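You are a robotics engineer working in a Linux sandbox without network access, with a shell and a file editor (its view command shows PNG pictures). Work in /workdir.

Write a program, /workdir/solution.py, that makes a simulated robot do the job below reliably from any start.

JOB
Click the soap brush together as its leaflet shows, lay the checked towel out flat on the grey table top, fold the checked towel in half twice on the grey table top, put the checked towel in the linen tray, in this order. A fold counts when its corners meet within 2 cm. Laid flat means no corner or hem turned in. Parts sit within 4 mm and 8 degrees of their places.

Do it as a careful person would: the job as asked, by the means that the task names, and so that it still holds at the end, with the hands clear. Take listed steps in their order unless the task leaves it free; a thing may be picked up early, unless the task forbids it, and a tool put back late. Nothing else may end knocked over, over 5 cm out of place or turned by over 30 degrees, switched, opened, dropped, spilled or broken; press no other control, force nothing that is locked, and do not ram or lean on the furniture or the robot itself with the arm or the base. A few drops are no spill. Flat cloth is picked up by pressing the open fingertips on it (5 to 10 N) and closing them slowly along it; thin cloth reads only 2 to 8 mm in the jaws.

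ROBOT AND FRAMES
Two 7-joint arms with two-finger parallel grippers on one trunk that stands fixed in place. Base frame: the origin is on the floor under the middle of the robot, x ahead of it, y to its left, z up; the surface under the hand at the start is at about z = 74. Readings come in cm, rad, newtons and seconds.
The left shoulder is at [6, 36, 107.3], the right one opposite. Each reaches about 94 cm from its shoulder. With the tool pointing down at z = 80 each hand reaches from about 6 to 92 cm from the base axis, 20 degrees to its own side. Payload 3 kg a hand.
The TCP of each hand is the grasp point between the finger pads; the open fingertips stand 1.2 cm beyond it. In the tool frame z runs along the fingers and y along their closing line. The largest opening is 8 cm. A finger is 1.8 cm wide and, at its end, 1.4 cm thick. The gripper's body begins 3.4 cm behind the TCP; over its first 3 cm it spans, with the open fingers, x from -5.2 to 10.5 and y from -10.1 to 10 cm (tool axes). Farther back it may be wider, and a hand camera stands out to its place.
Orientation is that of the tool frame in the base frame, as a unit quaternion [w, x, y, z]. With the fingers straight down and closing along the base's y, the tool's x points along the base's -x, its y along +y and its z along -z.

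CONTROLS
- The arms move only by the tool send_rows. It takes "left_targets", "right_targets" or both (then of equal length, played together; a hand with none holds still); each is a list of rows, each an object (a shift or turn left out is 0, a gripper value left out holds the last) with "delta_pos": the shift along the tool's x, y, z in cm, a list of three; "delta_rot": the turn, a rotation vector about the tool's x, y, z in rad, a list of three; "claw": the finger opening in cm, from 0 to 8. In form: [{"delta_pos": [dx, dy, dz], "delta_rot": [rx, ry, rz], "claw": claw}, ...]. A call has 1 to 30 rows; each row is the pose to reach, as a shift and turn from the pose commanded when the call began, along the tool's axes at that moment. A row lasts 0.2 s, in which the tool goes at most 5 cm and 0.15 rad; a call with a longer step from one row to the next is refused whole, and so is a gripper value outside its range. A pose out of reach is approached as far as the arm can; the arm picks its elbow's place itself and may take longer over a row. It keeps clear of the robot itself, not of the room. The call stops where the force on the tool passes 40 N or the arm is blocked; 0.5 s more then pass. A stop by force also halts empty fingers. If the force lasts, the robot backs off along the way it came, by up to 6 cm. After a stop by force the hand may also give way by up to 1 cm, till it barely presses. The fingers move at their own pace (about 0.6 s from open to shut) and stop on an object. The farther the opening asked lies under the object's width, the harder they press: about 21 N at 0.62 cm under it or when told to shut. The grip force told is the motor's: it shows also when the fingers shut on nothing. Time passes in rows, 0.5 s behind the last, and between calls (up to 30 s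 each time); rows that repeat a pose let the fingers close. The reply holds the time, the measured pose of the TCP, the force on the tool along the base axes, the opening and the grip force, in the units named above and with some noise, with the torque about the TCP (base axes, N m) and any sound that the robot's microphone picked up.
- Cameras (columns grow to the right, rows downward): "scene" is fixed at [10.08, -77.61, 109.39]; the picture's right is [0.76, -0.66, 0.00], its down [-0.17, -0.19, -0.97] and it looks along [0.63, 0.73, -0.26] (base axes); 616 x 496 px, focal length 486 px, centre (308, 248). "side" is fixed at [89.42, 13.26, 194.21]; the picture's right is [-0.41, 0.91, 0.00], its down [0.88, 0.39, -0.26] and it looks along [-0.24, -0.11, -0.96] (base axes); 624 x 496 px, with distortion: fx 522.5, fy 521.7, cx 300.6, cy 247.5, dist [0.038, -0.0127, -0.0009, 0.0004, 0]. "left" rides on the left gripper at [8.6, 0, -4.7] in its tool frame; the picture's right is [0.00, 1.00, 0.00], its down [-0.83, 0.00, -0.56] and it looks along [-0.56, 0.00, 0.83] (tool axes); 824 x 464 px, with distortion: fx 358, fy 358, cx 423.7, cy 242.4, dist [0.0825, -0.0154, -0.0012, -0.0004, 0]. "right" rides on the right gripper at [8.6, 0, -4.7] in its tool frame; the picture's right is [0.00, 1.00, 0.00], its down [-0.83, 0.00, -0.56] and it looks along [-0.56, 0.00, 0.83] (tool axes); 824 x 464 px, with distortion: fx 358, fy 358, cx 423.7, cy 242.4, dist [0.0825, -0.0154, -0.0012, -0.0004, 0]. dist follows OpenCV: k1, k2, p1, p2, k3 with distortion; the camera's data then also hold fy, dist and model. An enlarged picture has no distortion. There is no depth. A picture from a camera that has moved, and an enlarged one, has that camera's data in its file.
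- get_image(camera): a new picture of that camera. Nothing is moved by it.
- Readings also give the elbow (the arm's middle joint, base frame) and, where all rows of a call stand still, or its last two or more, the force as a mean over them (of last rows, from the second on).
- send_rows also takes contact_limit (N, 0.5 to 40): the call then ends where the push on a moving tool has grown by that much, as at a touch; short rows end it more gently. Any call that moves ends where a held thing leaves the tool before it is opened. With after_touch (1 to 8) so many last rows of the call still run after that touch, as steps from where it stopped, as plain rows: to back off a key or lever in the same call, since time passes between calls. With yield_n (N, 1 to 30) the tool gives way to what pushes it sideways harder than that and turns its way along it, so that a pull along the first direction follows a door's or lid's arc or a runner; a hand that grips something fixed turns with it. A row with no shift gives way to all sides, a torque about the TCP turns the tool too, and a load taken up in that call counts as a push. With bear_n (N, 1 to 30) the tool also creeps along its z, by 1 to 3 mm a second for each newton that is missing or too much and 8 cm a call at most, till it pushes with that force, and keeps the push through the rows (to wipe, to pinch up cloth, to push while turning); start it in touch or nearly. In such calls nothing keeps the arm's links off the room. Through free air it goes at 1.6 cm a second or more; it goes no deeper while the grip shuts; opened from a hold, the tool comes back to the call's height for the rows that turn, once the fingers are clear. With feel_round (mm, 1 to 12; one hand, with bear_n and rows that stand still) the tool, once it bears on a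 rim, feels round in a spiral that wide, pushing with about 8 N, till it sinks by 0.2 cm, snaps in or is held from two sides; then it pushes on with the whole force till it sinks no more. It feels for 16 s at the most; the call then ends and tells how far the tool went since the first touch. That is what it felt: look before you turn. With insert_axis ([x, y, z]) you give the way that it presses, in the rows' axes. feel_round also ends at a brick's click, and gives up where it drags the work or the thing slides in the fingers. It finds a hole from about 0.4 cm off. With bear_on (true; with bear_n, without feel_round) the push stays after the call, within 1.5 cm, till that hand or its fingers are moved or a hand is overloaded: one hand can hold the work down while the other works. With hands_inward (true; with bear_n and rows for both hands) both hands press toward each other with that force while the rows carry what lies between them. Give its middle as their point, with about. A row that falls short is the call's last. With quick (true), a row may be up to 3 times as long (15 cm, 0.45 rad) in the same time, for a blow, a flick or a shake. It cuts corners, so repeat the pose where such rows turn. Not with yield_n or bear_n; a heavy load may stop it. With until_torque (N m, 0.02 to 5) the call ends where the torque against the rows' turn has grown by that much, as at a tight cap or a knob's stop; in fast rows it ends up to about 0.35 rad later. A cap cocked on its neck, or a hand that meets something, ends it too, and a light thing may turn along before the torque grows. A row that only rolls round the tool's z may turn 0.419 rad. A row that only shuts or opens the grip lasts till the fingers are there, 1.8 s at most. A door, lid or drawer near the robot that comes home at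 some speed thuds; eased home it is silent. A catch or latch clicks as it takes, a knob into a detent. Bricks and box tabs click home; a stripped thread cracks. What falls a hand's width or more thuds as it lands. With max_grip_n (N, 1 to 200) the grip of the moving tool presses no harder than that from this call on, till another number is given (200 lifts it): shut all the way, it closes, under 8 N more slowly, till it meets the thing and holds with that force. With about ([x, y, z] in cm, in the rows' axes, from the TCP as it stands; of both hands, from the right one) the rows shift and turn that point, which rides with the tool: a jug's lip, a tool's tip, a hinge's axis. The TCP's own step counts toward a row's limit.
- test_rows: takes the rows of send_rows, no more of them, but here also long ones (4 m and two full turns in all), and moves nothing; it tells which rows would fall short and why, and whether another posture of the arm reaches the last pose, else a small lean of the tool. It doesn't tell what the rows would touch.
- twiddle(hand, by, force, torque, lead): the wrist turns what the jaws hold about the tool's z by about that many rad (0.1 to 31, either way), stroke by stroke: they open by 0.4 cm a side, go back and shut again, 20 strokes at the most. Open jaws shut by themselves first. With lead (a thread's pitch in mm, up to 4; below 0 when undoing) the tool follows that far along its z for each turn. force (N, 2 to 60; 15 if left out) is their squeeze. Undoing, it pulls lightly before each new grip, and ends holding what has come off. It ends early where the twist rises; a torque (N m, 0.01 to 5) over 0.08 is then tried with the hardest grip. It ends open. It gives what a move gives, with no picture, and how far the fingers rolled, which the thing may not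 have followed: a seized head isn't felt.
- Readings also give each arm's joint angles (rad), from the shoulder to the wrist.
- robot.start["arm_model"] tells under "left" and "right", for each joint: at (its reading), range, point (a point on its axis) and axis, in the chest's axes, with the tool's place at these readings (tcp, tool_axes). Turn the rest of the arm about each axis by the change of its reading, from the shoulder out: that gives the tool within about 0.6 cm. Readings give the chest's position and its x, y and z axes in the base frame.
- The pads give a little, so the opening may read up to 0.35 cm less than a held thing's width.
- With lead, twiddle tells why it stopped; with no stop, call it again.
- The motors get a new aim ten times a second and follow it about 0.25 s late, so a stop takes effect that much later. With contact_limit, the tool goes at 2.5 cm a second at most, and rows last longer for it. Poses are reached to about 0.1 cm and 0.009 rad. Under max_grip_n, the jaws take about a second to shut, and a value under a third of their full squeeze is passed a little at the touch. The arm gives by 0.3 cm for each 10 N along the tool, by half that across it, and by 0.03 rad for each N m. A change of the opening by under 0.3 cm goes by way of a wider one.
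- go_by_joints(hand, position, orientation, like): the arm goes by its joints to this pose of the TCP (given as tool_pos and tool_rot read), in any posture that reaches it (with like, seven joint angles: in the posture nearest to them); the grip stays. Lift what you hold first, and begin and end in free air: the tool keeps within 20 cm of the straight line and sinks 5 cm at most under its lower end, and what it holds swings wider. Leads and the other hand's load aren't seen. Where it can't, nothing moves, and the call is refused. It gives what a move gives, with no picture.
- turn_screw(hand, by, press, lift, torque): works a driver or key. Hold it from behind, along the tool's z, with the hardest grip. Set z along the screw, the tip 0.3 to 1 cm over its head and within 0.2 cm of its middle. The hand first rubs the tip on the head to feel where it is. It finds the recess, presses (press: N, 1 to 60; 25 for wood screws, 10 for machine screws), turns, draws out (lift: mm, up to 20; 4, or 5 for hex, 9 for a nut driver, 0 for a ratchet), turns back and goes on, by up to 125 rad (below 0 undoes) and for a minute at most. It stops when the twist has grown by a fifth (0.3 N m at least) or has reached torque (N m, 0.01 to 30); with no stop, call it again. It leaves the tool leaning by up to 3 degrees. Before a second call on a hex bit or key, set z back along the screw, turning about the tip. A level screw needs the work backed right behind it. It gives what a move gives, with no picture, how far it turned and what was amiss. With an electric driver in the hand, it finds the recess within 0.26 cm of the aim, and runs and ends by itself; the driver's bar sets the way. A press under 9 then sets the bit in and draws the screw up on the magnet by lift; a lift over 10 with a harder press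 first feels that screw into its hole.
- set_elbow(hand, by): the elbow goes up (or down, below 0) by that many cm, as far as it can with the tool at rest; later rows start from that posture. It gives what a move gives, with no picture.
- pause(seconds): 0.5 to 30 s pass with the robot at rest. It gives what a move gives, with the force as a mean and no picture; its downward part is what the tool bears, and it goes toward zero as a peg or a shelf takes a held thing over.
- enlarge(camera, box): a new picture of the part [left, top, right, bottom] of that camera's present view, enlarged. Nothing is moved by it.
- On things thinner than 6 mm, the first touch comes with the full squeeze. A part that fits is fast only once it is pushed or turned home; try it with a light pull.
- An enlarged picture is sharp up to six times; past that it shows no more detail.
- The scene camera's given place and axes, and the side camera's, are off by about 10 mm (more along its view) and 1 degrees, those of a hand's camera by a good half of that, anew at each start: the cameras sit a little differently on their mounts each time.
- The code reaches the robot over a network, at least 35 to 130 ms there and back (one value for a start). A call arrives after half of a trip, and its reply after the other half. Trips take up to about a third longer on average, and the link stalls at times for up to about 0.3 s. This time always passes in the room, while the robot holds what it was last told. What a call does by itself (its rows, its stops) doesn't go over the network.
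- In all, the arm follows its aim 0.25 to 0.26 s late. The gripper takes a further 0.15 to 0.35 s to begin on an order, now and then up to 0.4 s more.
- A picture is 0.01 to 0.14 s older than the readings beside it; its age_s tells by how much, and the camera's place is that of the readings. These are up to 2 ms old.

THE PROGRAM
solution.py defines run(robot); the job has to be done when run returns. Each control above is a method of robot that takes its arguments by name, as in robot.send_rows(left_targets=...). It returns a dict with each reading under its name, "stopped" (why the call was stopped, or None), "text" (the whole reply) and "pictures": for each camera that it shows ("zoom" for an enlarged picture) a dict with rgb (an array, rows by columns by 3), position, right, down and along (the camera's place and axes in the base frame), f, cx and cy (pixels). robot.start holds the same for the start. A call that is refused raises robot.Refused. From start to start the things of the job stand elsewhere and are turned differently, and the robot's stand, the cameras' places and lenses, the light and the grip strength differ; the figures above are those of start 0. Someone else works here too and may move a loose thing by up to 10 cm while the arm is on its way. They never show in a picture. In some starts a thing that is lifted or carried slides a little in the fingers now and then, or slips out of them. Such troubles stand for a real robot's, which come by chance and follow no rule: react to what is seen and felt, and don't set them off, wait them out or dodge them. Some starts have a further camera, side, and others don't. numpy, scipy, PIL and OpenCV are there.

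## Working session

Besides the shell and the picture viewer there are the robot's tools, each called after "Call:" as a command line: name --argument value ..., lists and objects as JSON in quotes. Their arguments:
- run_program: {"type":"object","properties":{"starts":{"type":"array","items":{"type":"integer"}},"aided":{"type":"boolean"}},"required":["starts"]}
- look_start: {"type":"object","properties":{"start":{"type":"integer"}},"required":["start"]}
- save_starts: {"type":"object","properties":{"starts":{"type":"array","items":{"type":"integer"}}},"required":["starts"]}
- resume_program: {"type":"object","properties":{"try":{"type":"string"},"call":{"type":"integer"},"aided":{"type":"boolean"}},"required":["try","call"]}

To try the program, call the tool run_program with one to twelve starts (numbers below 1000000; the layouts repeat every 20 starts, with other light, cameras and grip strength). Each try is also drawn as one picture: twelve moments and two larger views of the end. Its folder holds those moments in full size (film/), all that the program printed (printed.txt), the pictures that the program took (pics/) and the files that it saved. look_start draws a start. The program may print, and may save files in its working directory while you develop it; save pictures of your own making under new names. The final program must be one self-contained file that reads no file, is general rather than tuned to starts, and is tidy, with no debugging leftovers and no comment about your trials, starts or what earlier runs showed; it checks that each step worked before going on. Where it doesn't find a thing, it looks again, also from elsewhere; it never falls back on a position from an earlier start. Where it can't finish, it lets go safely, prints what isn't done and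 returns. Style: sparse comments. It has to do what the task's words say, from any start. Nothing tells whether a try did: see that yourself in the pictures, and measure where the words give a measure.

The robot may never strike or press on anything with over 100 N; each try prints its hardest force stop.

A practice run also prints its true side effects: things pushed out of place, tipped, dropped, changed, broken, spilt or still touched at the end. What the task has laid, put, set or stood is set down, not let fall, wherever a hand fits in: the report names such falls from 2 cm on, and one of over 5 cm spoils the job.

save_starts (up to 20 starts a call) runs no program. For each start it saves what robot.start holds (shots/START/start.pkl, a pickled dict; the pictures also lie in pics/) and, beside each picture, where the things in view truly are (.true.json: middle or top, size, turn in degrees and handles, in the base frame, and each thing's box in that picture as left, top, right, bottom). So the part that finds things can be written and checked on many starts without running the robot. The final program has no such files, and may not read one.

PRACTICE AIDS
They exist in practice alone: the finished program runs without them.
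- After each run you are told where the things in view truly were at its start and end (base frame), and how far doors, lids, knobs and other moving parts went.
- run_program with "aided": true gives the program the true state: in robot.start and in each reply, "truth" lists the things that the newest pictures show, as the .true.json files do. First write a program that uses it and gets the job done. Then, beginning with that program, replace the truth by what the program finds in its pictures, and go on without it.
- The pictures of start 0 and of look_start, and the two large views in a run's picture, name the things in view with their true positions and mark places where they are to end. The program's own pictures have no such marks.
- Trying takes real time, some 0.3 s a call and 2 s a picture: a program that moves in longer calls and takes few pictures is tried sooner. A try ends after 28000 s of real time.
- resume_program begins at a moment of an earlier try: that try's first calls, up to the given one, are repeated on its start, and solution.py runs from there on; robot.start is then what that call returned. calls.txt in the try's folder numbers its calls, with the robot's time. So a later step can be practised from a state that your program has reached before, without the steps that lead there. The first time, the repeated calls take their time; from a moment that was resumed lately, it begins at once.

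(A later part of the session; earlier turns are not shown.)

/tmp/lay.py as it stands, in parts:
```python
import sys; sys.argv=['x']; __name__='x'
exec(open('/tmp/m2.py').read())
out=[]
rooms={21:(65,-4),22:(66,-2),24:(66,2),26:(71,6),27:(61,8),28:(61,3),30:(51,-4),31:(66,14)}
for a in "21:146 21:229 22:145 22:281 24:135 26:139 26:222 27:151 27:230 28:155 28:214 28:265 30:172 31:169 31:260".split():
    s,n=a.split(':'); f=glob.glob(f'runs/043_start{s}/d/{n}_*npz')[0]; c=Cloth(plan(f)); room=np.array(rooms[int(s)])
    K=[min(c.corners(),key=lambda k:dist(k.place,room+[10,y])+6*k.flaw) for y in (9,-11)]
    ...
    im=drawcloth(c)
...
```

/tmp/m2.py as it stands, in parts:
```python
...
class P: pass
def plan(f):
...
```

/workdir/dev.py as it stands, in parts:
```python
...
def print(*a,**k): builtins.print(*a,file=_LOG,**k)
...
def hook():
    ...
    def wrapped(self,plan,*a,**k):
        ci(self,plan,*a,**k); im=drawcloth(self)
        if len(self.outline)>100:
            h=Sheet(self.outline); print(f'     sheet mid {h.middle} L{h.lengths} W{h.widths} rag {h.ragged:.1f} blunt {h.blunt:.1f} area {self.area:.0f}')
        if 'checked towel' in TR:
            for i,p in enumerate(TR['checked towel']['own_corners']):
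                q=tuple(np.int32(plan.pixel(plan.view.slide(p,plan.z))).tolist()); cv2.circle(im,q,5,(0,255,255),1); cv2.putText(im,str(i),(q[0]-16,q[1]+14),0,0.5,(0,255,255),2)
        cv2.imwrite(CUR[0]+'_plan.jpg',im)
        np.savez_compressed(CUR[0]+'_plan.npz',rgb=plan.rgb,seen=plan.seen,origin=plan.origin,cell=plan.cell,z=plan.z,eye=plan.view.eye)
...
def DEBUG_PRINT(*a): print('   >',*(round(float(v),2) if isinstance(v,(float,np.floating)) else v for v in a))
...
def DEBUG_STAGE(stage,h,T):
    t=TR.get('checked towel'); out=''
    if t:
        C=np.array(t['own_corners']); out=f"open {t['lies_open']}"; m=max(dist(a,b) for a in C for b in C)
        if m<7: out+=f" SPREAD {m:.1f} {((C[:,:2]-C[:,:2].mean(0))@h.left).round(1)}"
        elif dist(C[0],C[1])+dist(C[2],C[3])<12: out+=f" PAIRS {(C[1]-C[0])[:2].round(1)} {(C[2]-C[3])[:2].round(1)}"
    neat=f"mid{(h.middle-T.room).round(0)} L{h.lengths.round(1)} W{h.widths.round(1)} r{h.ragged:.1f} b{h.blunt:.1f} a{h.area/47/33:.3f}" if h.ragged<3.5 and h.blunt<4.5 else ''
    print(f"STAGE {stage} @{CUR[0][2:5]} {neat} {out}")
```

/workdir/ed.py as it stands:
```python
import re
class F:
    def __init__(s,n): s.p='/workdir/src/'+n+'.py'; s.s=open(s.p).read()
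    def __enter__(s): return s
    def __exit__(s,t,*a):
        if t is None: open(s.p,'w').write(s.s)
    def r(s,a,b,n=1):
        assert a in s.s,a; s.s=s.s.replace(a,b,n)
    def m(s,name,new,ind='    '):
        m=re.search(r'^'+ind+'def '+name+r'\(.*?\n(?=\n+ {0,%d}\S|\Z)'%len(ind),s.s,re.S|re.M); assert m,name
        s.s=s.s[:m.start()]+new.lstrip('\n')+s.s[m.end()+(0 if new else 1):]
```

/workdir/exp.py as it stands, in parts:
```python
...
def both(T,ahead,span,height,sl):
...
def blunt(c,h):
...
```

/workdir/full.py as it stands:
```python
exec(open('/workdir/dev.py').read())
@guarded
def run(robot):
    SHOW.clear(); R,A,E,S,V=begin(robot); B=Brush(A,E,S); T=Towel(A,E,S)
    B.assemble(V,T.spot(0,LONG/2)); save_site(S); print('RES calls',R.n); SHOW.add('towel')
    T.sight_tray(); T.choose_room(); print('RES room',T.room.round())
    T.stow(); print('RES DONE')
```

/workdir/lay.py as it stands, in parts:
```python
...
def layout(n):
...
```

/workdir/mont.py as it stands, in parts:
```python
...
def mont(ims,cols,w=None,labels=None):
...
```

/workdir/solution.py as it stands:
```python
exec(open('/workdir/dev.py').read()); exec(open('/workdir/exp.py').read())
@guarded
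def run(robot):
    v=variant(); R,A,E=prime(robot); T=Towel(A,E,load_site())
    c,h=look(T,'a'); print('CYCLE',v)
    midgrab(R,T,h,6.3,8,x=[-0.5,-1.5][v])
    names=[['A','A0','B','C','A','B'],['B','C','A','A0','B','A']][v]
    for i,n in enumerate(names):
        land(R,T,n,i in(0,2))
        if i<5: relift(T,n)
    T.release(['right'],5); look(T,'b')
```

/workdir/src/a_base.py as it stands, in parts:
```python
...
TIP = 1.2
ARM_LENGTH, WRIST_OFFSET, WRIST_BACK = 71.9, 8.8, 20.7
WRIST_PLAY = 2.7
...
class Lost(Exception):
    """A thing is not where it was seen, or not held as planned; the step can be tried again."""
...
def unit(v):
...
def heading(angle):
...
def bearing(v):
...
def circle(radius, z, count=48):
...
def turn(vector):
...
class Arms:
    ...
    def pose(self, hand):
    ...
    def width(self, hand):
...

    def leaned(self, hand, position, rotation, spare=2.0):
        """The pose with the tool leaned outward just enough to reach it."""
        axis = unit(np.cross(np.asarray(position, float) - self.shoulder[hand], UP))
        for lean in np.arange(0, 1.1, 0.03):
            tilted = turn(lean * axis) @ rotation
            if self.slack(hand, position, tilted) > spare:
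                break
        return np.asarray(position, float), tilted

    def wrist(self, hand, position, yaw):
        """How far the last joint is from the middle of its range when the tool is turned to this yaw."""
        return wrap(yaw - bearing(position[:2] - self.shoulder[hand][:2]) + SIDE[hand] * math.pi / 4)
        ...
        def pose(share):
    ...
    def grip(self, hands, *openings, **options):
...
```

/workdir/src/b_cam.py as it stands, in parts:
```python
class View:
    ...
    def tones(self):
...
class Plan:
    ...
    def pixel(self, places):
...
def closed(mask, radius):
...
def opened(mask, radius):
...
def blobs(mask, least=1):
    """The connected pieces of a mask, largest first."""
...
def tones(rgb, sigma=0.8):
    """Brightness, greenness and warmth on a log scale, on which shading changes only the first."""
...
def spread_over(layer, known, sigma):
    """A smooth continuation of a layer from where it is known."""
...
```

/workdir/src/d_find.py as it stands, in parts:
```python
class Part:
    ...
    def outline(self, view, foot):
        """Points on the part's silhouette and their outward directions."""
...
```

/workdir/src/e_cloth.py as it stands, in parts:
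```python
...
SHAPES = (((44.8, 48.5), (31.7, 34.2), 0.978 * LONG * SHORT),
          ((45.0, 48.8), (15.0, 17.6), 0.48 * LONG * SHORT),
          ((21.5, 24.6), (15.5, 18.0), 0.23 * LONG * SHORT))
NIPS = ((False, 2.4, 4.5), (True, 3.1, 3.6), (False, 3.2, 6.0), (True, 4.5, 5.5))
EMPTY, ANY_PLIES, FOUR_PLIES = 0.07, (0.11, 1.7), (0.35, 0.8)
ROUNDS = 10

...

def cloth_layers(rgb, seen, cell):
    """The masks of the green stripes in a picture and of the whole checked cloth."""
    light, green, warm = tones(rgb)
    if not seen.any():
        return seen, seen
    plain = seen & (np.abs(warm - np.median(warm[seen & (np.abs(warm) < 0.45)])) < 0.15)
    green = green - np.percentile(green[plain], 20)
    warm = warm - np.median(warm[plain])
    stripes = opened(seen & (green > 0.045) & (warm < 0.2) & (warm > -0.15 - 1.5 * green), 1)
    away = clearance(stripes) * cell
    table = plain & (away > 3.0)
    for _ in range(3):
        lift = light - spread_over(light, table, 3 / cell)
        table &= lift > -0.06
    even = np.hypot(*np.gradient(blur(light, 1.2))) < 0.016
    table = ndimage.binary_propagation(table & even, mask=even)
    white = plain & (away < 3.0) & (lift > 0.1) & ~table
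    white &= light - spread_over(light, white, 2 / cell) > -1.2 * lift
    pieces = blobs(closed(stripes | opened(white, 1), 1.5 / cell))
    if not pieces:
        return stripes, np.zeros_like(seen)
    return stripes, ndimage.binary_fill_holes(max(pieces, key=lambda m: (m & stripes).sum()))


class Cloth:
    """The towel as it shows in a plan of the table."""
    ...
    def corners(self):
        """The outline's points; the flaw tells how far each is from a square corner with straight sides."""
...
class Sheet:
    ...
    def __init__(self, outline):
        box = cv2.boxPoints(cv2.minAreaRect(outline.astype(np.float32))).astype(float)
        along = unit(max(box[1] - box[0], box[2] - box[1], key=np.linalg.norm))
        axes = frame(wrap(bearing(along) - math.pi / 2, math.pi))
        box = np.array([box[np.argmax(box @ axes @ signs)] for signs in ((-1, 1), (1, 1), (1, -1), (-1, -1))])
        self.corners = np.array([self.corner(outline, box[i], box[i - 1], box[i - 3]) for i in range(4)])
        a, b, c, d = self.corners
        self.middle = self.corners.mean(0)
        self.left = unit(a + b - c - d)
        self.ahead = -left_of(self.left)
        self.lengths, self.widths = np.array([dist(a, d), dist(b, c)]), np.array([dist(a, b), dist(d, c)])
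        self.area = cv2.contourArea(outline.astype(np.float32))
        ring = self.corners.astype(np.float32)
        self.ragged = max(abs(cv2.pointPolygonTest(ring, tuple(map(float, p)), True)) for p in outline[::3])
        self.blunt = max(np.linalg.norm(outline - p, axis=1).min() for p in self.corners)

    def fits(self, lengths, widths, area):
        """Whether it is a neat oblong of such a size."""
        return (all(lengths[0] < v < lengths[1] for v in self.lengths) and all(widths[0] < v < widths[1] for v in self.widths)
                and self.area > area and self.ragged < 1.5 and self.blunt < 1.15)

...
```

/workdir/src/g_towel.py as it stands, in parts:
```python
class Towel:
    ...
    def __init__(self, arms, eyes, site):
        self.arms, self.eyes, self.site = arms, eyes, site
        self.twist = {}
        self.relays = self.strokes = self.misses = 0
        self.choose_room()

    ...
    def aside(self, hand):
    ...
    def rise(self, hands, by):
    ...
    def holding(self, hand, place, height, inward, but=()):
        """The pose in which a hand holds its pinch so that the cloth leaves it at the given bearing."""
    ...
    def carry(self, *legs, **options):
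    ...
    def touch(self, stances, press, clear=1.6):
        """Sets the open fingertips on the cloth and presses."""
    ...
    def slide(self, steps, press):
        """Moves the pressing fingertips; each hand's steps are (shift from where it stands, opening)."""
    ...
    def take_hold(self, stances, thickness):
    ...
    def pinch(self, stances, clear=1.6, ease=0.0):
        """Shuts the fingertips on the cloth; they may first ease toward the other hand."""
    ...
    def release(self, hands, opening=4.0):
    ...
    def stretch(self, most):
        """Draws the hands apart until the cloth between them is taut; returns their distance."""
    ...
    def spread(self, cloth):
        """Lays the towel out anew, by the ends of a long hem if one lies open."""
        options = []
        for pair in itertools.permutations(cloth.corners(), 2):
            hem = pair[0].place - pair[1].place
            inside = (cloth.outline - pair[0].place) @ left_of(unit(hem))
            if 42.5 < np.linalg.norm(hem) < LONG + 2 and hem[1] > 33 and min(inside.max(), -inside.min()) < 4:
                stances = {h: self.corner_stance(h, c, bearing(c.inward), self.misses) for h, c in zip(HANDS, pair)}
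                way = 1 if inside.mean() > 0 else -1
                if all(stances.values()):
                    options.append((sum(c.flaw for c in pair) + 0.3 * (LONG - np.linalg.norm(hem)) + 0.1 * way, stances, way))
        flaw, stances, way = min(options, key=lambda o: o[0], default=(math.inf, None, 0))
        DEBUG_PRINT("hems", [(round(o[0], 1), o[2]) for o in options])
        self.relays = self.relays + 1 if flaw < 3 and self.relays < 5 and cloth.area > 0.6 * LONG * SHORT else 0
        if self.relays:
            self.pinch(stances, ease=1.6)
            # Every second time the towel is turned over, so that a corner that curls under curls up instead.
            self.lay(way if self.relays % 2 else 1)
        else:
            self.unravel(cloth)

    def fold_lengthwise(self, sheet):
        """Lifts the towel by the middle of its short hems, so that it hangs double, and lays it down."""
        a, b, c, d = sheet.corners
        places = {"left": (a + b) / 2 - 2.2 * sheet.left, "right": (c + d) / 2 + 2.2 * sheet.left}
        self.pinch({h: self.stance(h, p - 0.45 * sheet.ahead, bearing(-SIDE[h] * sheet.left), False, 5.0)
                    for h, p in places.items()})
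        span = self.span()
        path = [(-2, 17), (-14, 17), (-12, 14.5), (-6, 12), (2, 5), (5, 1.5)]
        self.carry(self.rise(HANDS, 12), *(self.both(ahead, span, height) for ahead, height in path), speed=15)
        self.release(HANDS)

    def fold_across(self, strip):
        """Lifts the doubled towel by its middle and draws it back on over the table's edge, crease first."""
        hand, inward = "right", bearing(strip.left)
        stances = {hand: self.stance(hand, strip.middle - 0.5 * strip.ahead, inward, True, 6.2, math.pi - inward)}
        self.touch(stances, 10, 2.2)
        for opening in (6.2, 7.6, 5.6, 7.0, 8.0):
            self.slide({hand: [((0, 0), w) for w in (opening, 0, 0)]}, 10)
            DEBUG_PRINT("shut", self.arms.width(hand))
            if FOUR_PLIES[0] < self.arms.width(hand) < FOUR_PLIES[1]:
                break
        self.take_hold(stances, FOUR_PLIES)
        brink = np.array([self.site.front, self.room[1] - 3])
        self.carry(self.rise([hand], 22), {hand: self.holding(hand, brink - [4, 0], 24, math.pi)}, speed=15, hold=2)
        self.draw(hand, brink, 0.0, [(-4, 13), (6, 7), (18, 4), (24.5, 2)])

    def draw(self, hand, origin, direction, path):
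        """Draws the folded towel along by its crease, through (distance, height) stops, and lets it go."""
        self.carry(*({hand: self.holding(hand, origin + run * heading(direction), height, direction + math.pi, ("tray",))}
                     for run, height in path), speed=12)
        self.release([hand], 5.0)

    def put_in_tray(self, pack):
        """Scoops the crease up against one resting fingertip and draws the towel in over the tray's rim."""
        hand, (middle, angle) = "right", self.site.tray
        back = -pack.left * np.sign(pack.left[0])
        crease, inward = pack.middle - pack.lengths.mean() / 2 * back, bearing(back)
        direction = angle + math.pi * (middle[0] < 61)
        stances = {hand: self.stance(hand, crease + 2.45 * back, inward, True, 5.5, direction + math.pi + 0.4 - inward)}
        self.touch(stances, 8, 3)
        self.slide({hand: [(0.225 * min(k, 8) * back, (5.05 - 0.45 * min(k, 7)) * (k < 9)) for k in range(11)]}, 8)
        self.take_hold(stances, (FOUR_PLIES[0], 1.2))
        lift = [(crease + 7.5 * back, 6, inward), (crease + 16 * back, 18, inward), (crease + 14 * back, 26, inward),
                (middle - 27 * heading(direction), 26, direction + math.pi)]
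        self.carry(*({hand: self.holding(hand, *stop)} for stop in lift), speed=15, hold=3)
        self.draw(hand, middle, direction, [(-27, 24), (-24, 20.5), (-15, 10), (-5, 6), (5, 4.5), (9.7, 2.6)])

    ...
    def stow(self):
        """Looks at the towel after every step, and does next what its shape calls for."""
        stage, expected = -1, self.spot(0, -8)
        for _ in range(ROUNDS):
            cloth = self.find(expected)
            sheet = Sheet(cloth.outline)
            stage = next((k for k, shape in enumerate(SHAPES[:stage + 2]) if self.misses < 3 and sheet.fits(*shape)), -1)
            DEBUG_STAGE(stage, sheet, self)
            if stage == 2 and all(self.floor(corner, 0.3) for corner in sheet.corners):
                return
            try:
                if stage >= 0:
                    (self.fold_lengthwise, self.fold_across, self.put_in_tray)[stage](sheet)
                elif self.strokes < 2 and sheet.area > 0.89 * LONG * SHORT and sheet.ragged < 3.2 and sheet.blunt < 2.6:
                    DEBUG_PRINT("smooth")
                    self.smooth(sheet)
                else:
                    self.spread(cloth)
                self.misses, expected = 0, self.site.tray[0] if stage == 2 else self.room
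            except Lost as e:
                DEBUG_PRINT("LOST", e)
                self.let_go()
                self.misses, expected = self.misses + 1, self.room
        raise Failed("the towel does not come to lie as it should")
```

```bash
cd /workdir && cat > /tmp/b.py <<'E'
import sys; sys.argv=['x']; exec(open('/tmp/m2.py').read().split("if __name__")[0])
ims=[]
for s,k in((42,192),(47,172),(50,233)):
    p=plan(glob.glob(f'runs/063_start{s}/d/{k}*npz')[0]); c=Cloth(p); im=p.rgb[:,:,::-1].copy(); im[~p.seen]//=2
    l,g,w=tones(p.rgb)
    for q in p.pixel(c.outline[::3]): cv2.circle(im,tuple(np.int32(q).tolist()),0,(255,0,255),-1)
    f=lambda a,s:cv2.cvtColor(np.uint8(np.clip(128+(a-np.median(a))*s,0,255)),cv2.COLOR_GRAY2BGR)
    ims.append(np.hstack([x[:,440:] for x in (im,f(l,300),f(g,1000))]))
cv2.imwrite('v/a.jpg',np.hstack(ims))
E
python3 /tmp/b.py
```

```text
(no output)
```

View /workdir/v/a.jpg

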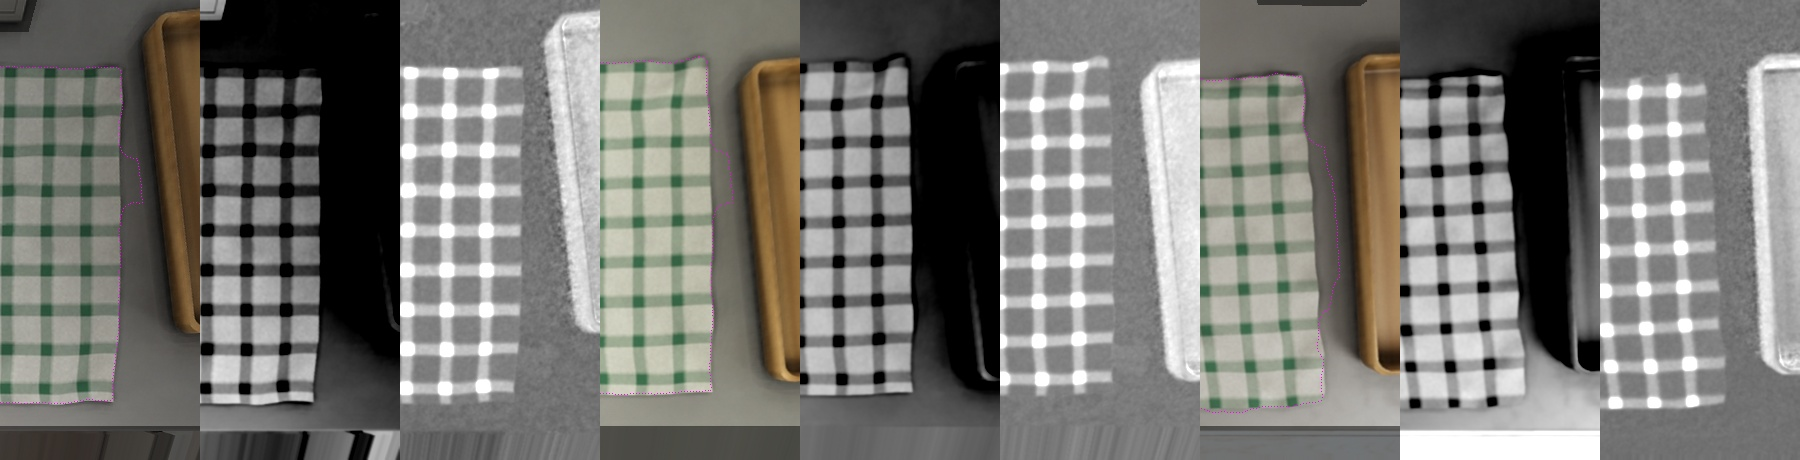

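```bash
cd /workdir && cp -r src src_ctx7 && cat > /tmp/e1.py <<'E'
import sys; sys.path.insert(0,'/workdir')
from ed import F
with F('e_cloth') as f:
    f.r('''    white &= light - spread_over(light, white, 2 / cell) > -1.2 * lift
    pieces = blobs(closed(stripes | opened(white, 1), 1.5 / cell))
''','''    white &= light - spread_over(light, white & closed(stripes, 1.5 / cell), 2 / cell) > -1.2 * lift
    white = opened(white, 1)
    white &= ndimage.binary_propagation(stripes, mask=white | (away < 0.35))
    pieces = blobs(closed(stripes | white, 1.5 / cell))
''')
E
python3 /tmp/e1.py; cat > /tmp/c.py <<'E'
import sys; sys.argv=['x']; exec(open('/tmp/m2.py').read().split("if __name")[0])
new=cloth_layers; g=dict(globals()); exec(open('/workdir/src_ctx7/e_cloth.py').read(),g); old=g['cloth_layers']
res=[]
for f in sorted(glob.glob('runs/063*/d/*npz')+glob.glob('runs/043*/d/*npz')):
    p=plan(f); a=old(p.rgb,p.seen,p.cell)[1]; b=new(p.rgb,p.seen,p.cell)[1]
    res.append((opened(a^b,2).sum()/100,f))
res.sort(reverse=True); print(len(res),[round(r[0]) for r in res[:40]]); ims=[]
for d,f in res[:12]:
    p=plan(f); im=p.rgb[:,:,::-1].copy(); im[~p.seen]//=2
    for fn,col in((old,(0,0,255)),(new,(255,0,0))):
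        cs,_=cv2.findContours(np.uint8(fn(p.rgb,p.seen,p.cell)[1]),0,1); cv2.drawContours(im,cs,-1,col,1)
    cv2.putText(im,f[5:23],(5,20),0,0.6,(0,255,255),2); ims.append(im)
cv2.imwrite('v/a.jpg',mont(ims,4,480))
E
time python3 /tmp/c.py
```

```text
282 [32, 32, 31, 18, 17, 17, 16, 14, 12, 11, 10, 10, 10, 8, 7, 7, 6, 5, 4, 4, 3, 2, 2, 2, 2, 2, 1, 1, 1, 1, 0, 0, 0, 0, 0, 0, 0, 0, 0, 0]
real	0m16.444s
user	0m16.449s
sys	0m0.639s
```

View /workdir/v/a.jpg

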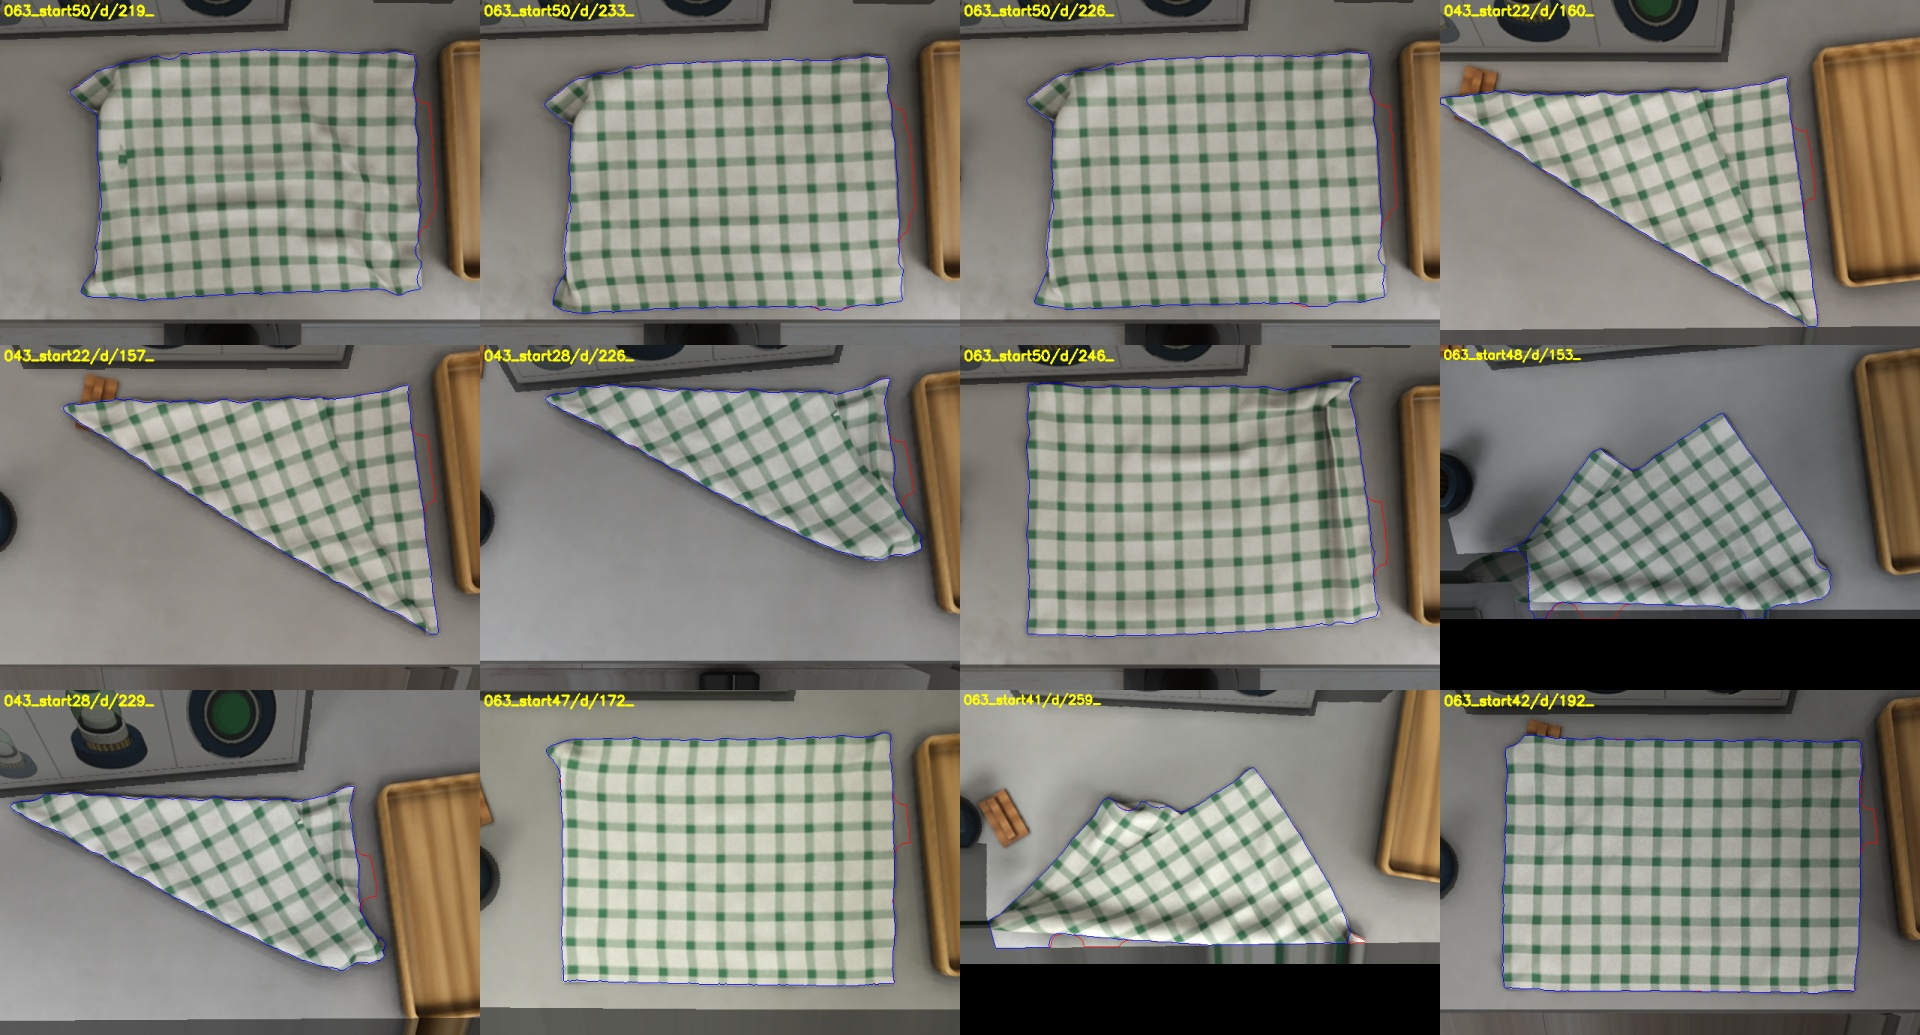

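```bash
cd /workdir && cat > /tmp/e2.py <<'E'
import sys; sys.path.insert(0,'/workdir')
from ed import F
with F('a_base') as f:
    f.r('ARM_LENGTH, WRIST_OFFSET, WRIST_BACK = 71.9, 8.8, 20.7','ARM_LENGTH, ARM_FOLDED, WRIST_OFFSET, WRIST_BACK = 71.9, 21.4, 8.8, 20.7')
    f.m('slack','''
    def extent(self, hand, position, rotation):
        """The distance from the shoulder to the wrist at this pose."""
        arm = np.asarray(position, float) - WRIST_BACK * rotation[:, 2] - self.shoulder[hand]
        along = arm @ rotation[:, 2]
        return math.hypot(along, math.sqrt(max(arm @ arm - along ** 2, 0)) - WRIST_OFFSET)

    def slack(self, hand, position, rotation):
        """How far the arm is from being stretched or folded at this pose."""
        extent = self.extent(hand, position, rotation)
        return min(ARM_LENGTH - extent, extent - ARM_FOLDED)
''')
    f.m('leaned','''
    def leaned(self, hand, position, rotation, spare=2.0):
        """The pose with the tool leaned outward or inward just enough to reach it."""
        axis = unit(np.cross(np.asarray(position, float) - self.shoulder[hand], UP))
        axis *= 1 if self.extent(hand, position, rotation) > ARM_LENGTH / 2 else -1
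        for lean in np.arange(0, 1.1, 0.03):
            tilted = turn(lean * axis) @ rotation
            if self.slack(hand, position, tilted) > spare:
                break
        return np.asarray(position, float), tilted
''')
with F('e_cloth') as f:
    f.r('''        self.blunt = max(np.linalg.norm(outline - p, axis=1).min() for p in self.corners)''',
        '''        self.blunt = np.array([np.linalg.norm(outline - p, axis=1).min() for p in self.corners])''')
    f.r('self.blunt < 1.15','self.blunt.max() < SHARP')
    f.r('EMPTY, ANY_PLIES, FOUR_PLIES = 0.07, (0.11, 1.7), (0.35, 0.8)\nROUNDS = 10','EMPTY, ANY_PLIES, FOUR_PLIES = 0.07, (0.11, 1.7), (0.385, 1.6)\nSHARP = 1.15\nROUNDS = 22')
    f.r('(15.0, 17.6)','(15.0, 17.5)'); f.r('(15.5, 18.0)','(15.5, 17.8)')
with F('g_towel') as f:
    f.r('self.relays = self.strokes = self.misses = 0','self.relays = self.strokes = self.skims = self.misses = 0\n        self.flipped = False')
    f.m('lay','''
    def lay(self, way, flip=False):
        """Lifts the towel by a long hem and lays it out, moving back (-1) or ahead over the table's edge (1)."""
        slant, span = 0 if flip else -way * math.pi / 4, np.clip(self.span() - 2, 26, 39)
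        self.carry(self.rise(HANDS, 8), self.both(-way * 4, span, 40, slant), self.both(-way * 13, span, 40, slant))
        span = self.stretch(LONG + 1) - 0.8
        if span > LONG - 1:
            raise Lost("these are not neighbouring corners")
        brink = self.site.front - self.room[0]
        path = ([(brink - 6, 38), (brink - 6, 22), (-10, 12), (4, 5), (10, 3.5), (13.2, 1.5)] if way > 0 else
                [(19, 34), (16, 29), (10, 25), (0, 15), (-10, 6), (-14.7, 1.5)])
        self.carry(*(self.both(ahead, span, height, slant) for ahead, height in path), speed=16)
        self.release(HANDS, 5.0)
        self.strokes, self.skims, self.flipped = 0, 0, flip

    def skim(self, sheet):
        """Sweeps the shut fingertips out over the blunt corners, just above the cloth, to open what is turned up."""
        arms = self.arms
        self.skims += 1
        for k in np.flatnonzero(sheet.blunt > 0.9 * SHARP):
            hand = HANDS[k // 2]
            inward = unit(-SIDE[hand] * sheet.left + sheet.ahead * (1 if k in (0, 3) else -1))
            ends = ((depth, self.stance(hand, sheet.corners[k] + depth * inward, bearing(inward), False, 0.5))
                    for depth in np.arange(-2, 3))
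            depth, stance = next((end for end in ends if end[1]), (0, None))
            DEBUG_PRINT("skim", k, sheet.blunt[k], depth if stance else None)
            if stance:
                end, rotation = stance[0] + 0.4 * UP, stance[1]
                start = end + (max(9, 2 * sheet.blunt[k] + 4) - depth) * at(inward, 0)
                self.carry({hand: arms.leaned(hand, start + 10 * UP, rotation, 0.8), OTHER[hand]: self.aside(OTHER[hand])},
                           {hand: (start + 1.5 * UP, rotation)}, claw={hand: 0.5})
                self.carry({hand: start}, {hand: start}, {hand: end}, speed=8)
                self.carry(self.rise([hand], 12))
''')
    f.r('''            # Every second time the towel is turned over, so that a corner that curls under curls up instead.
            self.lay(way if self.relays % 2 else 1)
''','''            # Turning the towel over brings a corner that curls under to the top.
            flip = way < 0 and not self.flipped
            DEBUG_PRINT("lay", way, flip)
            self.lay(1 if flip else way, flip)
''')
    f.r('cloth.area > 0.6 * LONG * SHORT','cloth.area > 0.65 * LONG * SHORT')
    f.m('fold_lengthwise','''
    def fold_lengthwise(self, sheet):
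        """Lifts the towel by the middle of its short hems, so that it hangs double, and draws it on over the table's edge."""
        a, b, c, d = sheet.corners
        places = {"left": (a + b) / 2 - 2.2 * sheet.left, "right": (c + d) / 2 + 2.2 * sheet.left}
        self.pinch({h: self.stance(h, p, bearing(-SIDE[h] * sheet.left), False, 5.0) for h, p in places.items()})
        span, brink = self.span(), self.site.front - self.room[0]
        self.carry(self.rise(HANDS, 12), self.both(-2, span, 18), self.both(brink - 7, span, 17), speed=15, hold=2)
        self.carry(*(self.both(brink + run, span, height) for run, height in ((-7, 5), (5, 4), (20, 1.5))), speed=13)
        self.release(HANDS)
''')
    f.m('fold_across','''
    def fold_across(self, strip):
        """Lifts the doubled towel by its middle and draws it back on over the table's edge, crease first."""
        hand, inward = "right", bearing(strip.left)
        stances = {hand: self.stance(hand, strip.middle - 0.5 * strip.ahead, inward, True, 6.3, math.pi - inward)}
        self.touch(stances, 8, 2.2)
        for opening in (6.3, 7.2, 6.0, 6.8, 7.8):
            self.slide({hand: [((0, 0), w) for w in (opening, 0, 0)]}, 8)
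            DEBUG_PRINT("shut", self.arms.width(hand))
            if FOUR_PLIES[0] < self.arms.width(hand) < FOUR_PLIES[1]:
                break
        self.take_hold(stances, FOUR_PLIES)
        self.arms.grip([hand], 0, max_grip_n=35)
        self.carry(self.rise([hand], 22), speed=15)
        DEBUG_PRINT("held", self.arms.width(hand))
        self.draw(hand, np.array([self.site.front, self.room[1] - 3]), 0.0, [(6, 6), (18, 4), (24.5, 2)])
''')
    f.m('draw','''
    def draw(self, hand, origin, direction, path):
        """Lets the folded towel hang before the table, draws it on through (distance, height) stops and lets it go."""
        brink = (self.site.front - origin[0]) / math.cos(direction)
        legs = [{hand: self.holding(hand, origin + run * heading(direction), height, direction + math.pi, ("tray",))}
                for run, height in [(brink - 9, 26), (brink - 9, 7), *path]]
        self.carry(legs[0], speed=15, hold=4)
        self.carry(*legs[1:], speed=12)
        self.release([hand], 5.0)
''')
    f.m('put_in_tray','''
    def put_in_tray(self, pack):
        """Scoops the crease up against one resting fingertip and draws the towel in over the tray's rim."""
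        hand, (middle, angle) = "right", self.site.tray
        back = -pack.left * np.sign(pack.left[0])
        crease, inward = pack.middle - pack.lengths.mean() / 2 * back, bearing(back)
        stances = {hand: self.stance(hand, crease + 2.45 * back, inward, True, 5.5, angle + math.pi + 0.4 - inward)}
        self.touch(stances, 8, 3)
        self.slide({hand: [(0.225 * min(k, 8) * back, (5.05 - 0.45 * min(k, 7)) * (k < 9)) for k in range(11)]}, 8)
        self.take_hold(stances, (0.35, 1.2))
        self.carry(*({hand: self.holding(hand, crease + run * back, height, inward)}
                     for run, height in ((7.5, 6), (16, 18), (20, 27))), speed=15)
        self.draw(hand, middle, angle, [(-15, 7), (-5, 6), (5, 4.5), (9.7, 2.6)])
''')
    f.r('''                elif self.strokes < 2 and sheet.area > 0.89 * LONG * SHORT and sheet.ragged < 3.2 and sheet.blunt < 2.6:
''','''                elif nearly and self.skims <= self.strokes < 2 and sheet.blunt.max() > SHARP:
                    self.skim(sheet)
                elif nearly and self.strokes < 2 and sheet.ragged < 3.2 and sheet.blunt.max() < 2.6:
''')
    f.r('''            try:
                if stage >= 0:''','''            nearly = sheet.area > 0.87 * LONG * SHORT and sheet.ragged < 6
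            try:
                if stage >= 0:''')
E
python3 /tmp/e2.py; sed -i 's/blunt {h.blunt:.1f}/blunt {h.blunt.round(1)}/; s/b{h.blunt:.1f}/b{h.blunt.max():.1f}/; s/h.blunt<4.5/h.blunt.max()<4.5/' dev.py; grep -n "slack(" src/*.py | grep -v "def slack"; cp full.py solution.py; python3 -c "exec(open('solution.py').read())"; python3 - <<'E'
import sys; sys.path.insert(0,'/workdir')
import lay
for n in range(20):
    T=lay.layout(n); t=T['linen tray']; print(n, round(T['grey table top']['top'][0]-30.75), [round(v) for v in t.get('top',t.get('centre'))[:2]], end=' | ')
E
```

```text
src/a_base.py:142:            if self.slack(hand, position, tilted) > spare:
src/b_cam.py:204:            if self.arms.slack(hand, position, rotation) > 3.0:
src/f_brush.py:66:                        for yaw in yaws if self.arms.slack(self.HAND, *self.pose(place, height, yaw)) > 1.2
src/g_towel.py:99:                if self.arms.slack(hand, position + 2 * UP, rotation) > 0.8:
0 42 [72, -29] | 1 47 [72, -42] | 2 47 [72, -40] | 3 42 [66, -27] | 4 47 [79, -37] | 5 37 [60, -43] | 6 52 [83, -32] | 7 42 [62, -30] | 8 42 [64, -35] | 9 42 [72, -31] | 10 32 [53, -42] | 11 47 [72, -24] | 12 32 [51, -40] | 13 42 [72, -42] | 14 37 [63, -42] | 15 42 [74, -39] | 16 47 [70, -30] | 17 47 [68, -40] | 18 42 [74, -50] | 19 52 [74, -40] | 
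```

```bash
cd /workdir && sed -i 's/if self.arms.slack(hand, position, rotation) > 3.0:/if self.arms.extent(hand, position, rotation) < ARM_LENGTH - 3.0:/' src/b_cam.py && cat src/f_brush.py
```

```text
class Brush:
    """Clicks the brush together in its dish, with the left hand."""

    HAND = "left"
    YAWS = np.arange(-1.6, 1.61, 0.2)

    def __init__(self, arms, eyes, site):
        self.arms, self.eyes, self.site = arms, eyes, site
        self.stack = [DISH]
        self.yaw = self.pitch = 0.0

    def top(self):
        return max(part.seat + part.height for part in self.stack)

    def note(self, part, place):
        self.site.posts[part] = (place[:2], part.radius, self.top() if part is DISH else part.height)

    def take_stock(self, views):
        """Notes where the dish, the loose parts and the heap of cloth lie."""
        site = self.site
        site.posts = {}
        for part in (DISH, CHAMBER, TOP, SEAL, HEAD):
            views = [site.screen(view) for view in views]
            if part is HEAD:
                cloth = Cloth(Plan(views[-1], (site.front + 22, site.left - 50), (22, 30), TABLE + 1, 0.15))
                places = cloth.plan.xy[::16, ::16][closed(cloth.stripes & cloth.mask, 18)[::16, ::16]]
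                site.posts.update({("cloth", k): (place, 1.8, 3.0) for k, place in enumerate(places)})
            place = None if part in self.stack[1:] else find_part(views, part, site)
            if place is not None:
                self.note(part, place)

    def place_of(self, part):
        """Where the part lies; if that isn't known, looks over the table from several sides."""
        for shift in (0, -14, 8):
            if part in self.site.posts:
                break
            views = []
            self.arms.go(self.HAND, self.arms.leaned(self.HAND, self.arms.pos(self.HAND) + [-4, 0, 12], down()), claw=8)
            for left, yaw in ((-16, 0.5), (-34, -0.5)):
                middle = at((self.site.front + 20, self.site.left + left + shift), TABLE)
                self.arms.go(self.HAND, self.eyes.pose_for(self.HAND, middle, 46, yaw + shift / 30), hold=1)
                views.append(self.eyes.look(self.HAND))
            self.take_stock(views)
        if part not in self.site.posts:
            raise Failed(f"the {part.name} does not stand on the table")
        return self.site.posts[part][0]

    def pose(self, place, height, yaw=None):
        """The pose with the fingertips at this height over the table."""
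        rotation = down(self.yaw if yaw is None else yaw, self.pitch)
        return at(place, TABLE + height + 0.6 * abs(math.sin(self.pitch))) - TIP * rotation[:, 2], rotation

    def go(self, *stops, **options):
        return self.arms.go(self.HAND, *(self.pose(*stop) for stop in stops), **options)

    def tips(self):
        position, rotation = self.arms.pose(self.HAND)
        return position + TIP * rotation[:, 2] - (TABLE + 0.6 * abs(math.sin(self.pitch))) * UP

    def choose(self, *grips):
        """Sets the least pitch that reaches every grip (place, height, opening, yaws, things meant); gives their yaws."""
        for self.pitch in np.arange(0, 0.7, 0.04):
            options = [[(min(self.site.room_for(*self.pose(place, height, yaw), opening, meant), 1.5) - 0.3 * abs(yaw), yaw)
                        for yaw in yaws if self.arms.slack(self.HAND, *self.pose(place, height, yaw)) > 1.2
                        and abs(self.arms.wrist(self.HAND, place, yaw)) < WRIST_PLAY]
                       for place, height, opening, yaws, meant in grips]
            if all(options):
                return [max(o)[1] for o in options]
        raise Failed("a part of the brush is out of reach")

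    def hover(self, place, height, yaw, **options):
        """Goes over everything else to a place."""
        arms, now = self.arms, self.tips()
        line = np.linspace(at(now, TABLE), at(place, TABLE), 12)
        passed = [top for middle, radius, top in self.site.posts.values()
                  if np.linalg.norm(line[:, :2] - middle, axis=1).min() < radius + 7]
        over = max(height, max(passed, default=0) + 2.0)
        up = arms.leaned(self.HAND, arms.pos(self.HAND) + max(0, over - now[2]) * UP, arms.rot(self.HAND), 0.5)
        self.yaw = yaw
        return arms.go(self.HAND, up, self.pose(place, over), self.pose(place, height), hold=1, **options)

    def look(self, place, height):
        return self.eyes.look(self.HAND, at(place, TABLE) + lattice((-6, 6), (-6, 6), (0, height)))

    def sight(self, view, part, place, lift):
        """The exact place of a part that was expected here."""
        foot, score = part.fit(view, at(place, TABLE + lift))
        DEBUG_PRINT("sight", part.name, foot[:2], foot[:2] - place, round(score, 2))
        if score < 0.55:
            self.site.posts.pop(DISH if part in self.stack else part, None)
            raise Lost(f"the {part.name} is not where it was")
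        return foot[:2]

    def sight_stack(self, view):
        part = [p for p in self.stack if p is not SEAL][-1]
        place = self.sight(view, part, self.site.posts[DISH][0], part.seat)
        self.note(DISH, place)
        return place

    def holds(self, part):
        return abs(self.arms.width(self.HAND) - part.width) < 0.4

    def fetch(self, part):
        """Grips a loose part; returns where the fingertips did, and the yaw for putting it on."""
        self.place_of(DISH)
        place = self.place_of(part)
        yaw, put_yaw = self.choose((place, max(part.grip, 0), part.loose, self.YAWS, (part, "rest")),
                                   (self.place_of(DISH), part.seat + part.grip, part.loose, self.YAWS, (DISH, part)))
        self.hover(place, part.height + 5, yaw, claw=part.loose)
        view = self.look(place, part.height)
        rest = find_rest(view, place) if part is SEAL else None
        self.site.rest = rest or self.site.rest
        lift = REST_HEIGHT if rest else 0.0
        place = self.sight(view, part, place, lift)
        self.note(part, place)
        self.go((place, lift + part.height + 0.8))
        self.go((place, lift + part.grip), contact_limit=3)
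        height = self.tips()[2]
        foot, score = part.fit(self.look(place, part.height), at(place, TABLE + lift))
        DEBUG_PRINT("before grip", part.name, foot[:2] - place, round(score, 2), height)
        if score > 0.4 and dist(foot[:2], place) < 0.7 and height < lift + max(part.grip, 0) + 0.4:
            self.arms.grip([self.HAND], part.tight)
            if self.holds(part):
                return (self.tips()[:2], height, yaw), put_yaw
        raise Lost(f"the {part.name} was missed")

    def put_on(self, part, home, yaw):
        """Carries the held part over the stack and lowers it till it sits."""
        arms = self.arms
        offset = (self.site.posts.pop(part)[0] - home[0]) @ heading(self.yaw)
        place = self.site.posts[DISH][0]
        self.hover(place, max(self.top() + 5, part.grip + 6.2), yaw, speed=15)
        if not self.holds(part):
            raise Lost(f"the {part.name} slipped out")
        view = self.look(place, self.top())
        view.hide(part.points * [1.1, 1.1, 1] + at(self.tips(), TABLE + self.tips()[2] - part.grip - 0.5))
        aim = self.sight_stack(view) - offset * heading(yaw)
        self.go((aim, self.top() + max(part.grip, 0) + 1.8), speed=10)
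        arms.heard = ""
        self.go((aim, part.seat + part.grip - 0.5), speed=2, contact_limit=3)
        DEBUG_PRINT("touch", part.name, self.tips() - at(aim, part.seat + part.grip), arms.heard)
        if not self.holds(part):
            raise Lost(f"the {part.name} slipped out")
        if part.clicks and "snap" not in arms.heard:
            arms.grip([self.HAND], *[None] * 5, bear_n=11, feel_round=4)
            DEBUG_PRINT("felt", part.name, self.tips() - at(aim, part.seat + part.grip), arms.heard)
            if "snap" not in arms.heard:
                raise Lost(f"the {part.name} did not click")

    def put_back(self, part, home):
        place, height, yaw = home
        self.hover(place, max(self.top() + 2, 6.2) + part.grip, yaw, speed=15)
        self.go((place, height + 2))
        self.go((place, height - 0.3), contact_limit=3)
        self.note(part, place)

    def seat_seal(self):
        """Presses the seal down round the boss; where it hangs on the boss's edge, wipes it off with one finger."""
        boss = HEAD.seat + HEAD.height
        pressed = False
        self.go((self.tips(), self.tips()[2] + 2), speed=6)
        for swing in (0, 0.6, -1.2, -0.6, 1.2) * 2:
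            place = self.place_of(DISH)
            yaw, = self.choose((place, SEAL.seat, 4.0, (swing, swing / 2), (DISH,)))
            self.hover(place, boss + 5, yaw, claw=8)
            view = self.look(place, boss)
            place = self.sight_stack(view)
            ring = circle(2.17, SEAL.seat + 0.3)
            ring = ring[ring @ unit((view.eye - at(place, 0)) * [1, 1, 0]) > -0.3]
            crown, collar = (view.sample(p + at(place, TABLE))[0][:, 0] for p in (circle(1.45, boss), ring))
            hangs, shows = crown.min() < crown.max() - 0.6, np.mean(collar < crown.max() - 0.9)
            DEBUG_PRINT("seal hangs", hangs, shows)
            if not hangs and (shows == 0 or (shows == 1 and pressed)):
                return shows == 1
            if hangs:
                middle = place + 4.7 * left_of(heading(yaw))
                self.go((middle, boss + 1.2), speed=10, hold=1)
                self.go((middle, boss + 0.15), contact_limit=3)
                height = self.tips()[2]
                DEBUG_PRINT("stir", height - boss)
                self.go(*((middle + min(1.0, a / 3) * heading(a), height) for a in np.arange(1, 10, 0.6)),
                        (middle, height), (middle, boss + 1.5), speed=4)
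            self.go((place, boss + 1.5), speed=10, claw=3.95, hold=3)
            self.go((place, SEAL.seat - 0.3), speed=2, contact_limit=4)
            DEBUG_PRINT("tamp", self.tips() - at(place, SEAL.seat))
            pressed = self.tips()[2] < SEAL.seat + SEAL.height + 0.3
            self.go((place, boss + 1.5), speed=10)
        raise Failed("the seal does not go down round the head's boss")

    def mount(self, part):
        for _ in range(8):
            home = None
            try:
                home, yaw = self.fetch(part)
                self.put_on(part, home, yaw)
            except Lost as e:
                DEBUG_PRINT("LOST", e)
                if home and self.holds(part):
                    self.put_back(part, home)
            self.arms.grip([self.HAND], part.loose)
            if home and self.sits(part):
                self.stack.append(part)
                self.site.posts.pop(part, None)
                self.note(DISH, self.site.posts[DISH][0])
                return
        raise Failed(f"the {part.name} could not be put on")

    def sits(self, part):
        """Whether the part shows in its place on the stack."""
        top = max(self.top(), part.seat + part.height)
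        for _ in range(3):
            with contextlib.suppress(Lost):
                if part is SEAL:
                    return self.seat_seal()
                place = self.place_of(DISH)
                yaw, = self.choose((place, top, 8.0, self.YAWS, (DISH,)))
                self.hover(place, top + 5, yaw, claw=8)
                view = self.look(place, top)
                foot, score = part.fit(view, at(place, TABLE + part.seat))
                DEBUG_PRINT("sits", part.name, foot[:2] - place, score)
                self.note(DISH, foot if score > 0.55 else self.sight_stack(view))
                return score > 0.55
        return False

    def take_hold(self, part, *later):
        """Grips a part of the finished brush and presses it home; returns where the fingertips then are."""
        place, height, opening = self.place_of(DISH), max(part.seat + part.grip, self.top() - 3.7), 2 * part.radius + 2.2
        yaw = self.choose(*((p, height, opening, self.YAWS, (DISH,)) for p in (place, *later)))[0]
        self.hover(place, self.top() + 4, yaw, claw=opening)
        place = self.sight_stack(self.look(place, self.top()))
        self.go((place, self.top() + 0.8))
        if not self.go((place, height), contact_limit=3):
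            self.arms.grip([self.HAND], 0)
        if not self.holds(part):
            raise Lost("the brush was missed")
        tips = self.tips()
        self.go((tips, tips[2] - 0.25), speed=1, hold=1)
        return tips

    def let_go(self):
        self.arms.grip([self.HAND], 8)
        self.go((self.tips(), self.top() + 4))

    def way_aside(self, edge):
        """Two straight slides that take the dish well to the left of the given place."""
        site, start = self.site, at(self.place_of(DISH), TABLE)
        places = lattice(site.front + np.arange(5, 33, 1.5), site.left - np.arange(4.5, 44, 1.5), (TABLE,))
        least = min(DISH.radius + 0.8, site.gaps(start, (DISH,)) - 0.1)

        def open_to(end):
            return site.gaps(np.linspace(end, places, 16), (DISH,)).min(0) > least

        first = np.linalg.norm(places - start, axis=1)
        merit = np.minimum(places[:, 1] - edge[1], 17) - 0.1 * np.abs(places[:, 0] - edge[0]) - 0.05 * first
        reached = open_to(start)
        for goal in places[np.argsort(-merit)]:
            second = np.linalg.norm(places - goal, axis=1)
            usable = site.gaps(goal, (DISH,)) > DISH.radius + 1 and reached & open_to(goal) & (second > 2.5)
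            if np.any(usable):
                return places[usable][np.argmin((first + second)[usable]), :2], goal[:2]
        raise Failed("the brush can't be slid out of the towel's way")

    def slide_aside(self, edge):
        """Draws the dish along by the brush and sets the brush back in its middle."""
        via, goal = self.way_aside(edge)
        planned = self.site.posts[DISH][0]
        tips = self.take_hold(CHAMBER, via, goal)
        if dist(tips[:2], planned) > 1.5:
            raise Lost("the brush has been moved")
        middle = goal - DISH_PLAY * unit(goal - via)
        self.go(*((place, tips[2] + 0.55) for place in (tips, via, goal)), speed=7, hold=2)
        self.go((middle, tips[2] + 0.3), (middle, tips[2]), speed=1, hold=1)
        self.note(DISH, middle)
        if not self.holds(CHAMBER):
            raise Lost("the brush slipped out")

    def holds_together(self):
        """Lifts the brush a little by its top and looks whether the head comes along."""
        tips = self.take_hold(TOP)
        before, low = self.eyes.look(self.HAND), self.tips()
        self.go((tips, tips[2] + 1.1), speed=3, hold=1)
        after, lift = self.eyes.look(self.HAND), self.tips() - low
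        self.go((tips, tips[2]), speed=2, hold=1)
        side = np.vstack([circle(2.6, z) for z in np.arange(2.4, 4.3, 0.1)])
        side = side[side @ unit((before.eye - tips) * [1, 1, 0]) > 2] + at(tips, TABLE)
        rose, stayed = (np.abs(after.sample(side + shift)[0] - before.sample(side)[0]).mean() for shift in (lift, 0))
        DEBUG_PRINT("pull", rose, stayed, lift)
        return rose < stayed

    def assemble(self, views, edge):
        """Puts the brush together and leaves it to the left of the given place."""
        self.take_stock(views)
        self.arms.go("right", (np.array([38, -46, TABLE + 36]), down()))
        for part in PARTS[1:]:
            self.mount(part)
        for _ in range(5):
            fast = False
            with contextlib.suppress(Lost):
                self.slide_aside(edge)
                self.let_go()
                fast = self.holds_together()
            self.let_go()
            if fast and self.sits(TOP):
                self.site.posts = {DISH: self.site.posts[DISH]}
                return
        raise Failed("the brush does not hold together")
```

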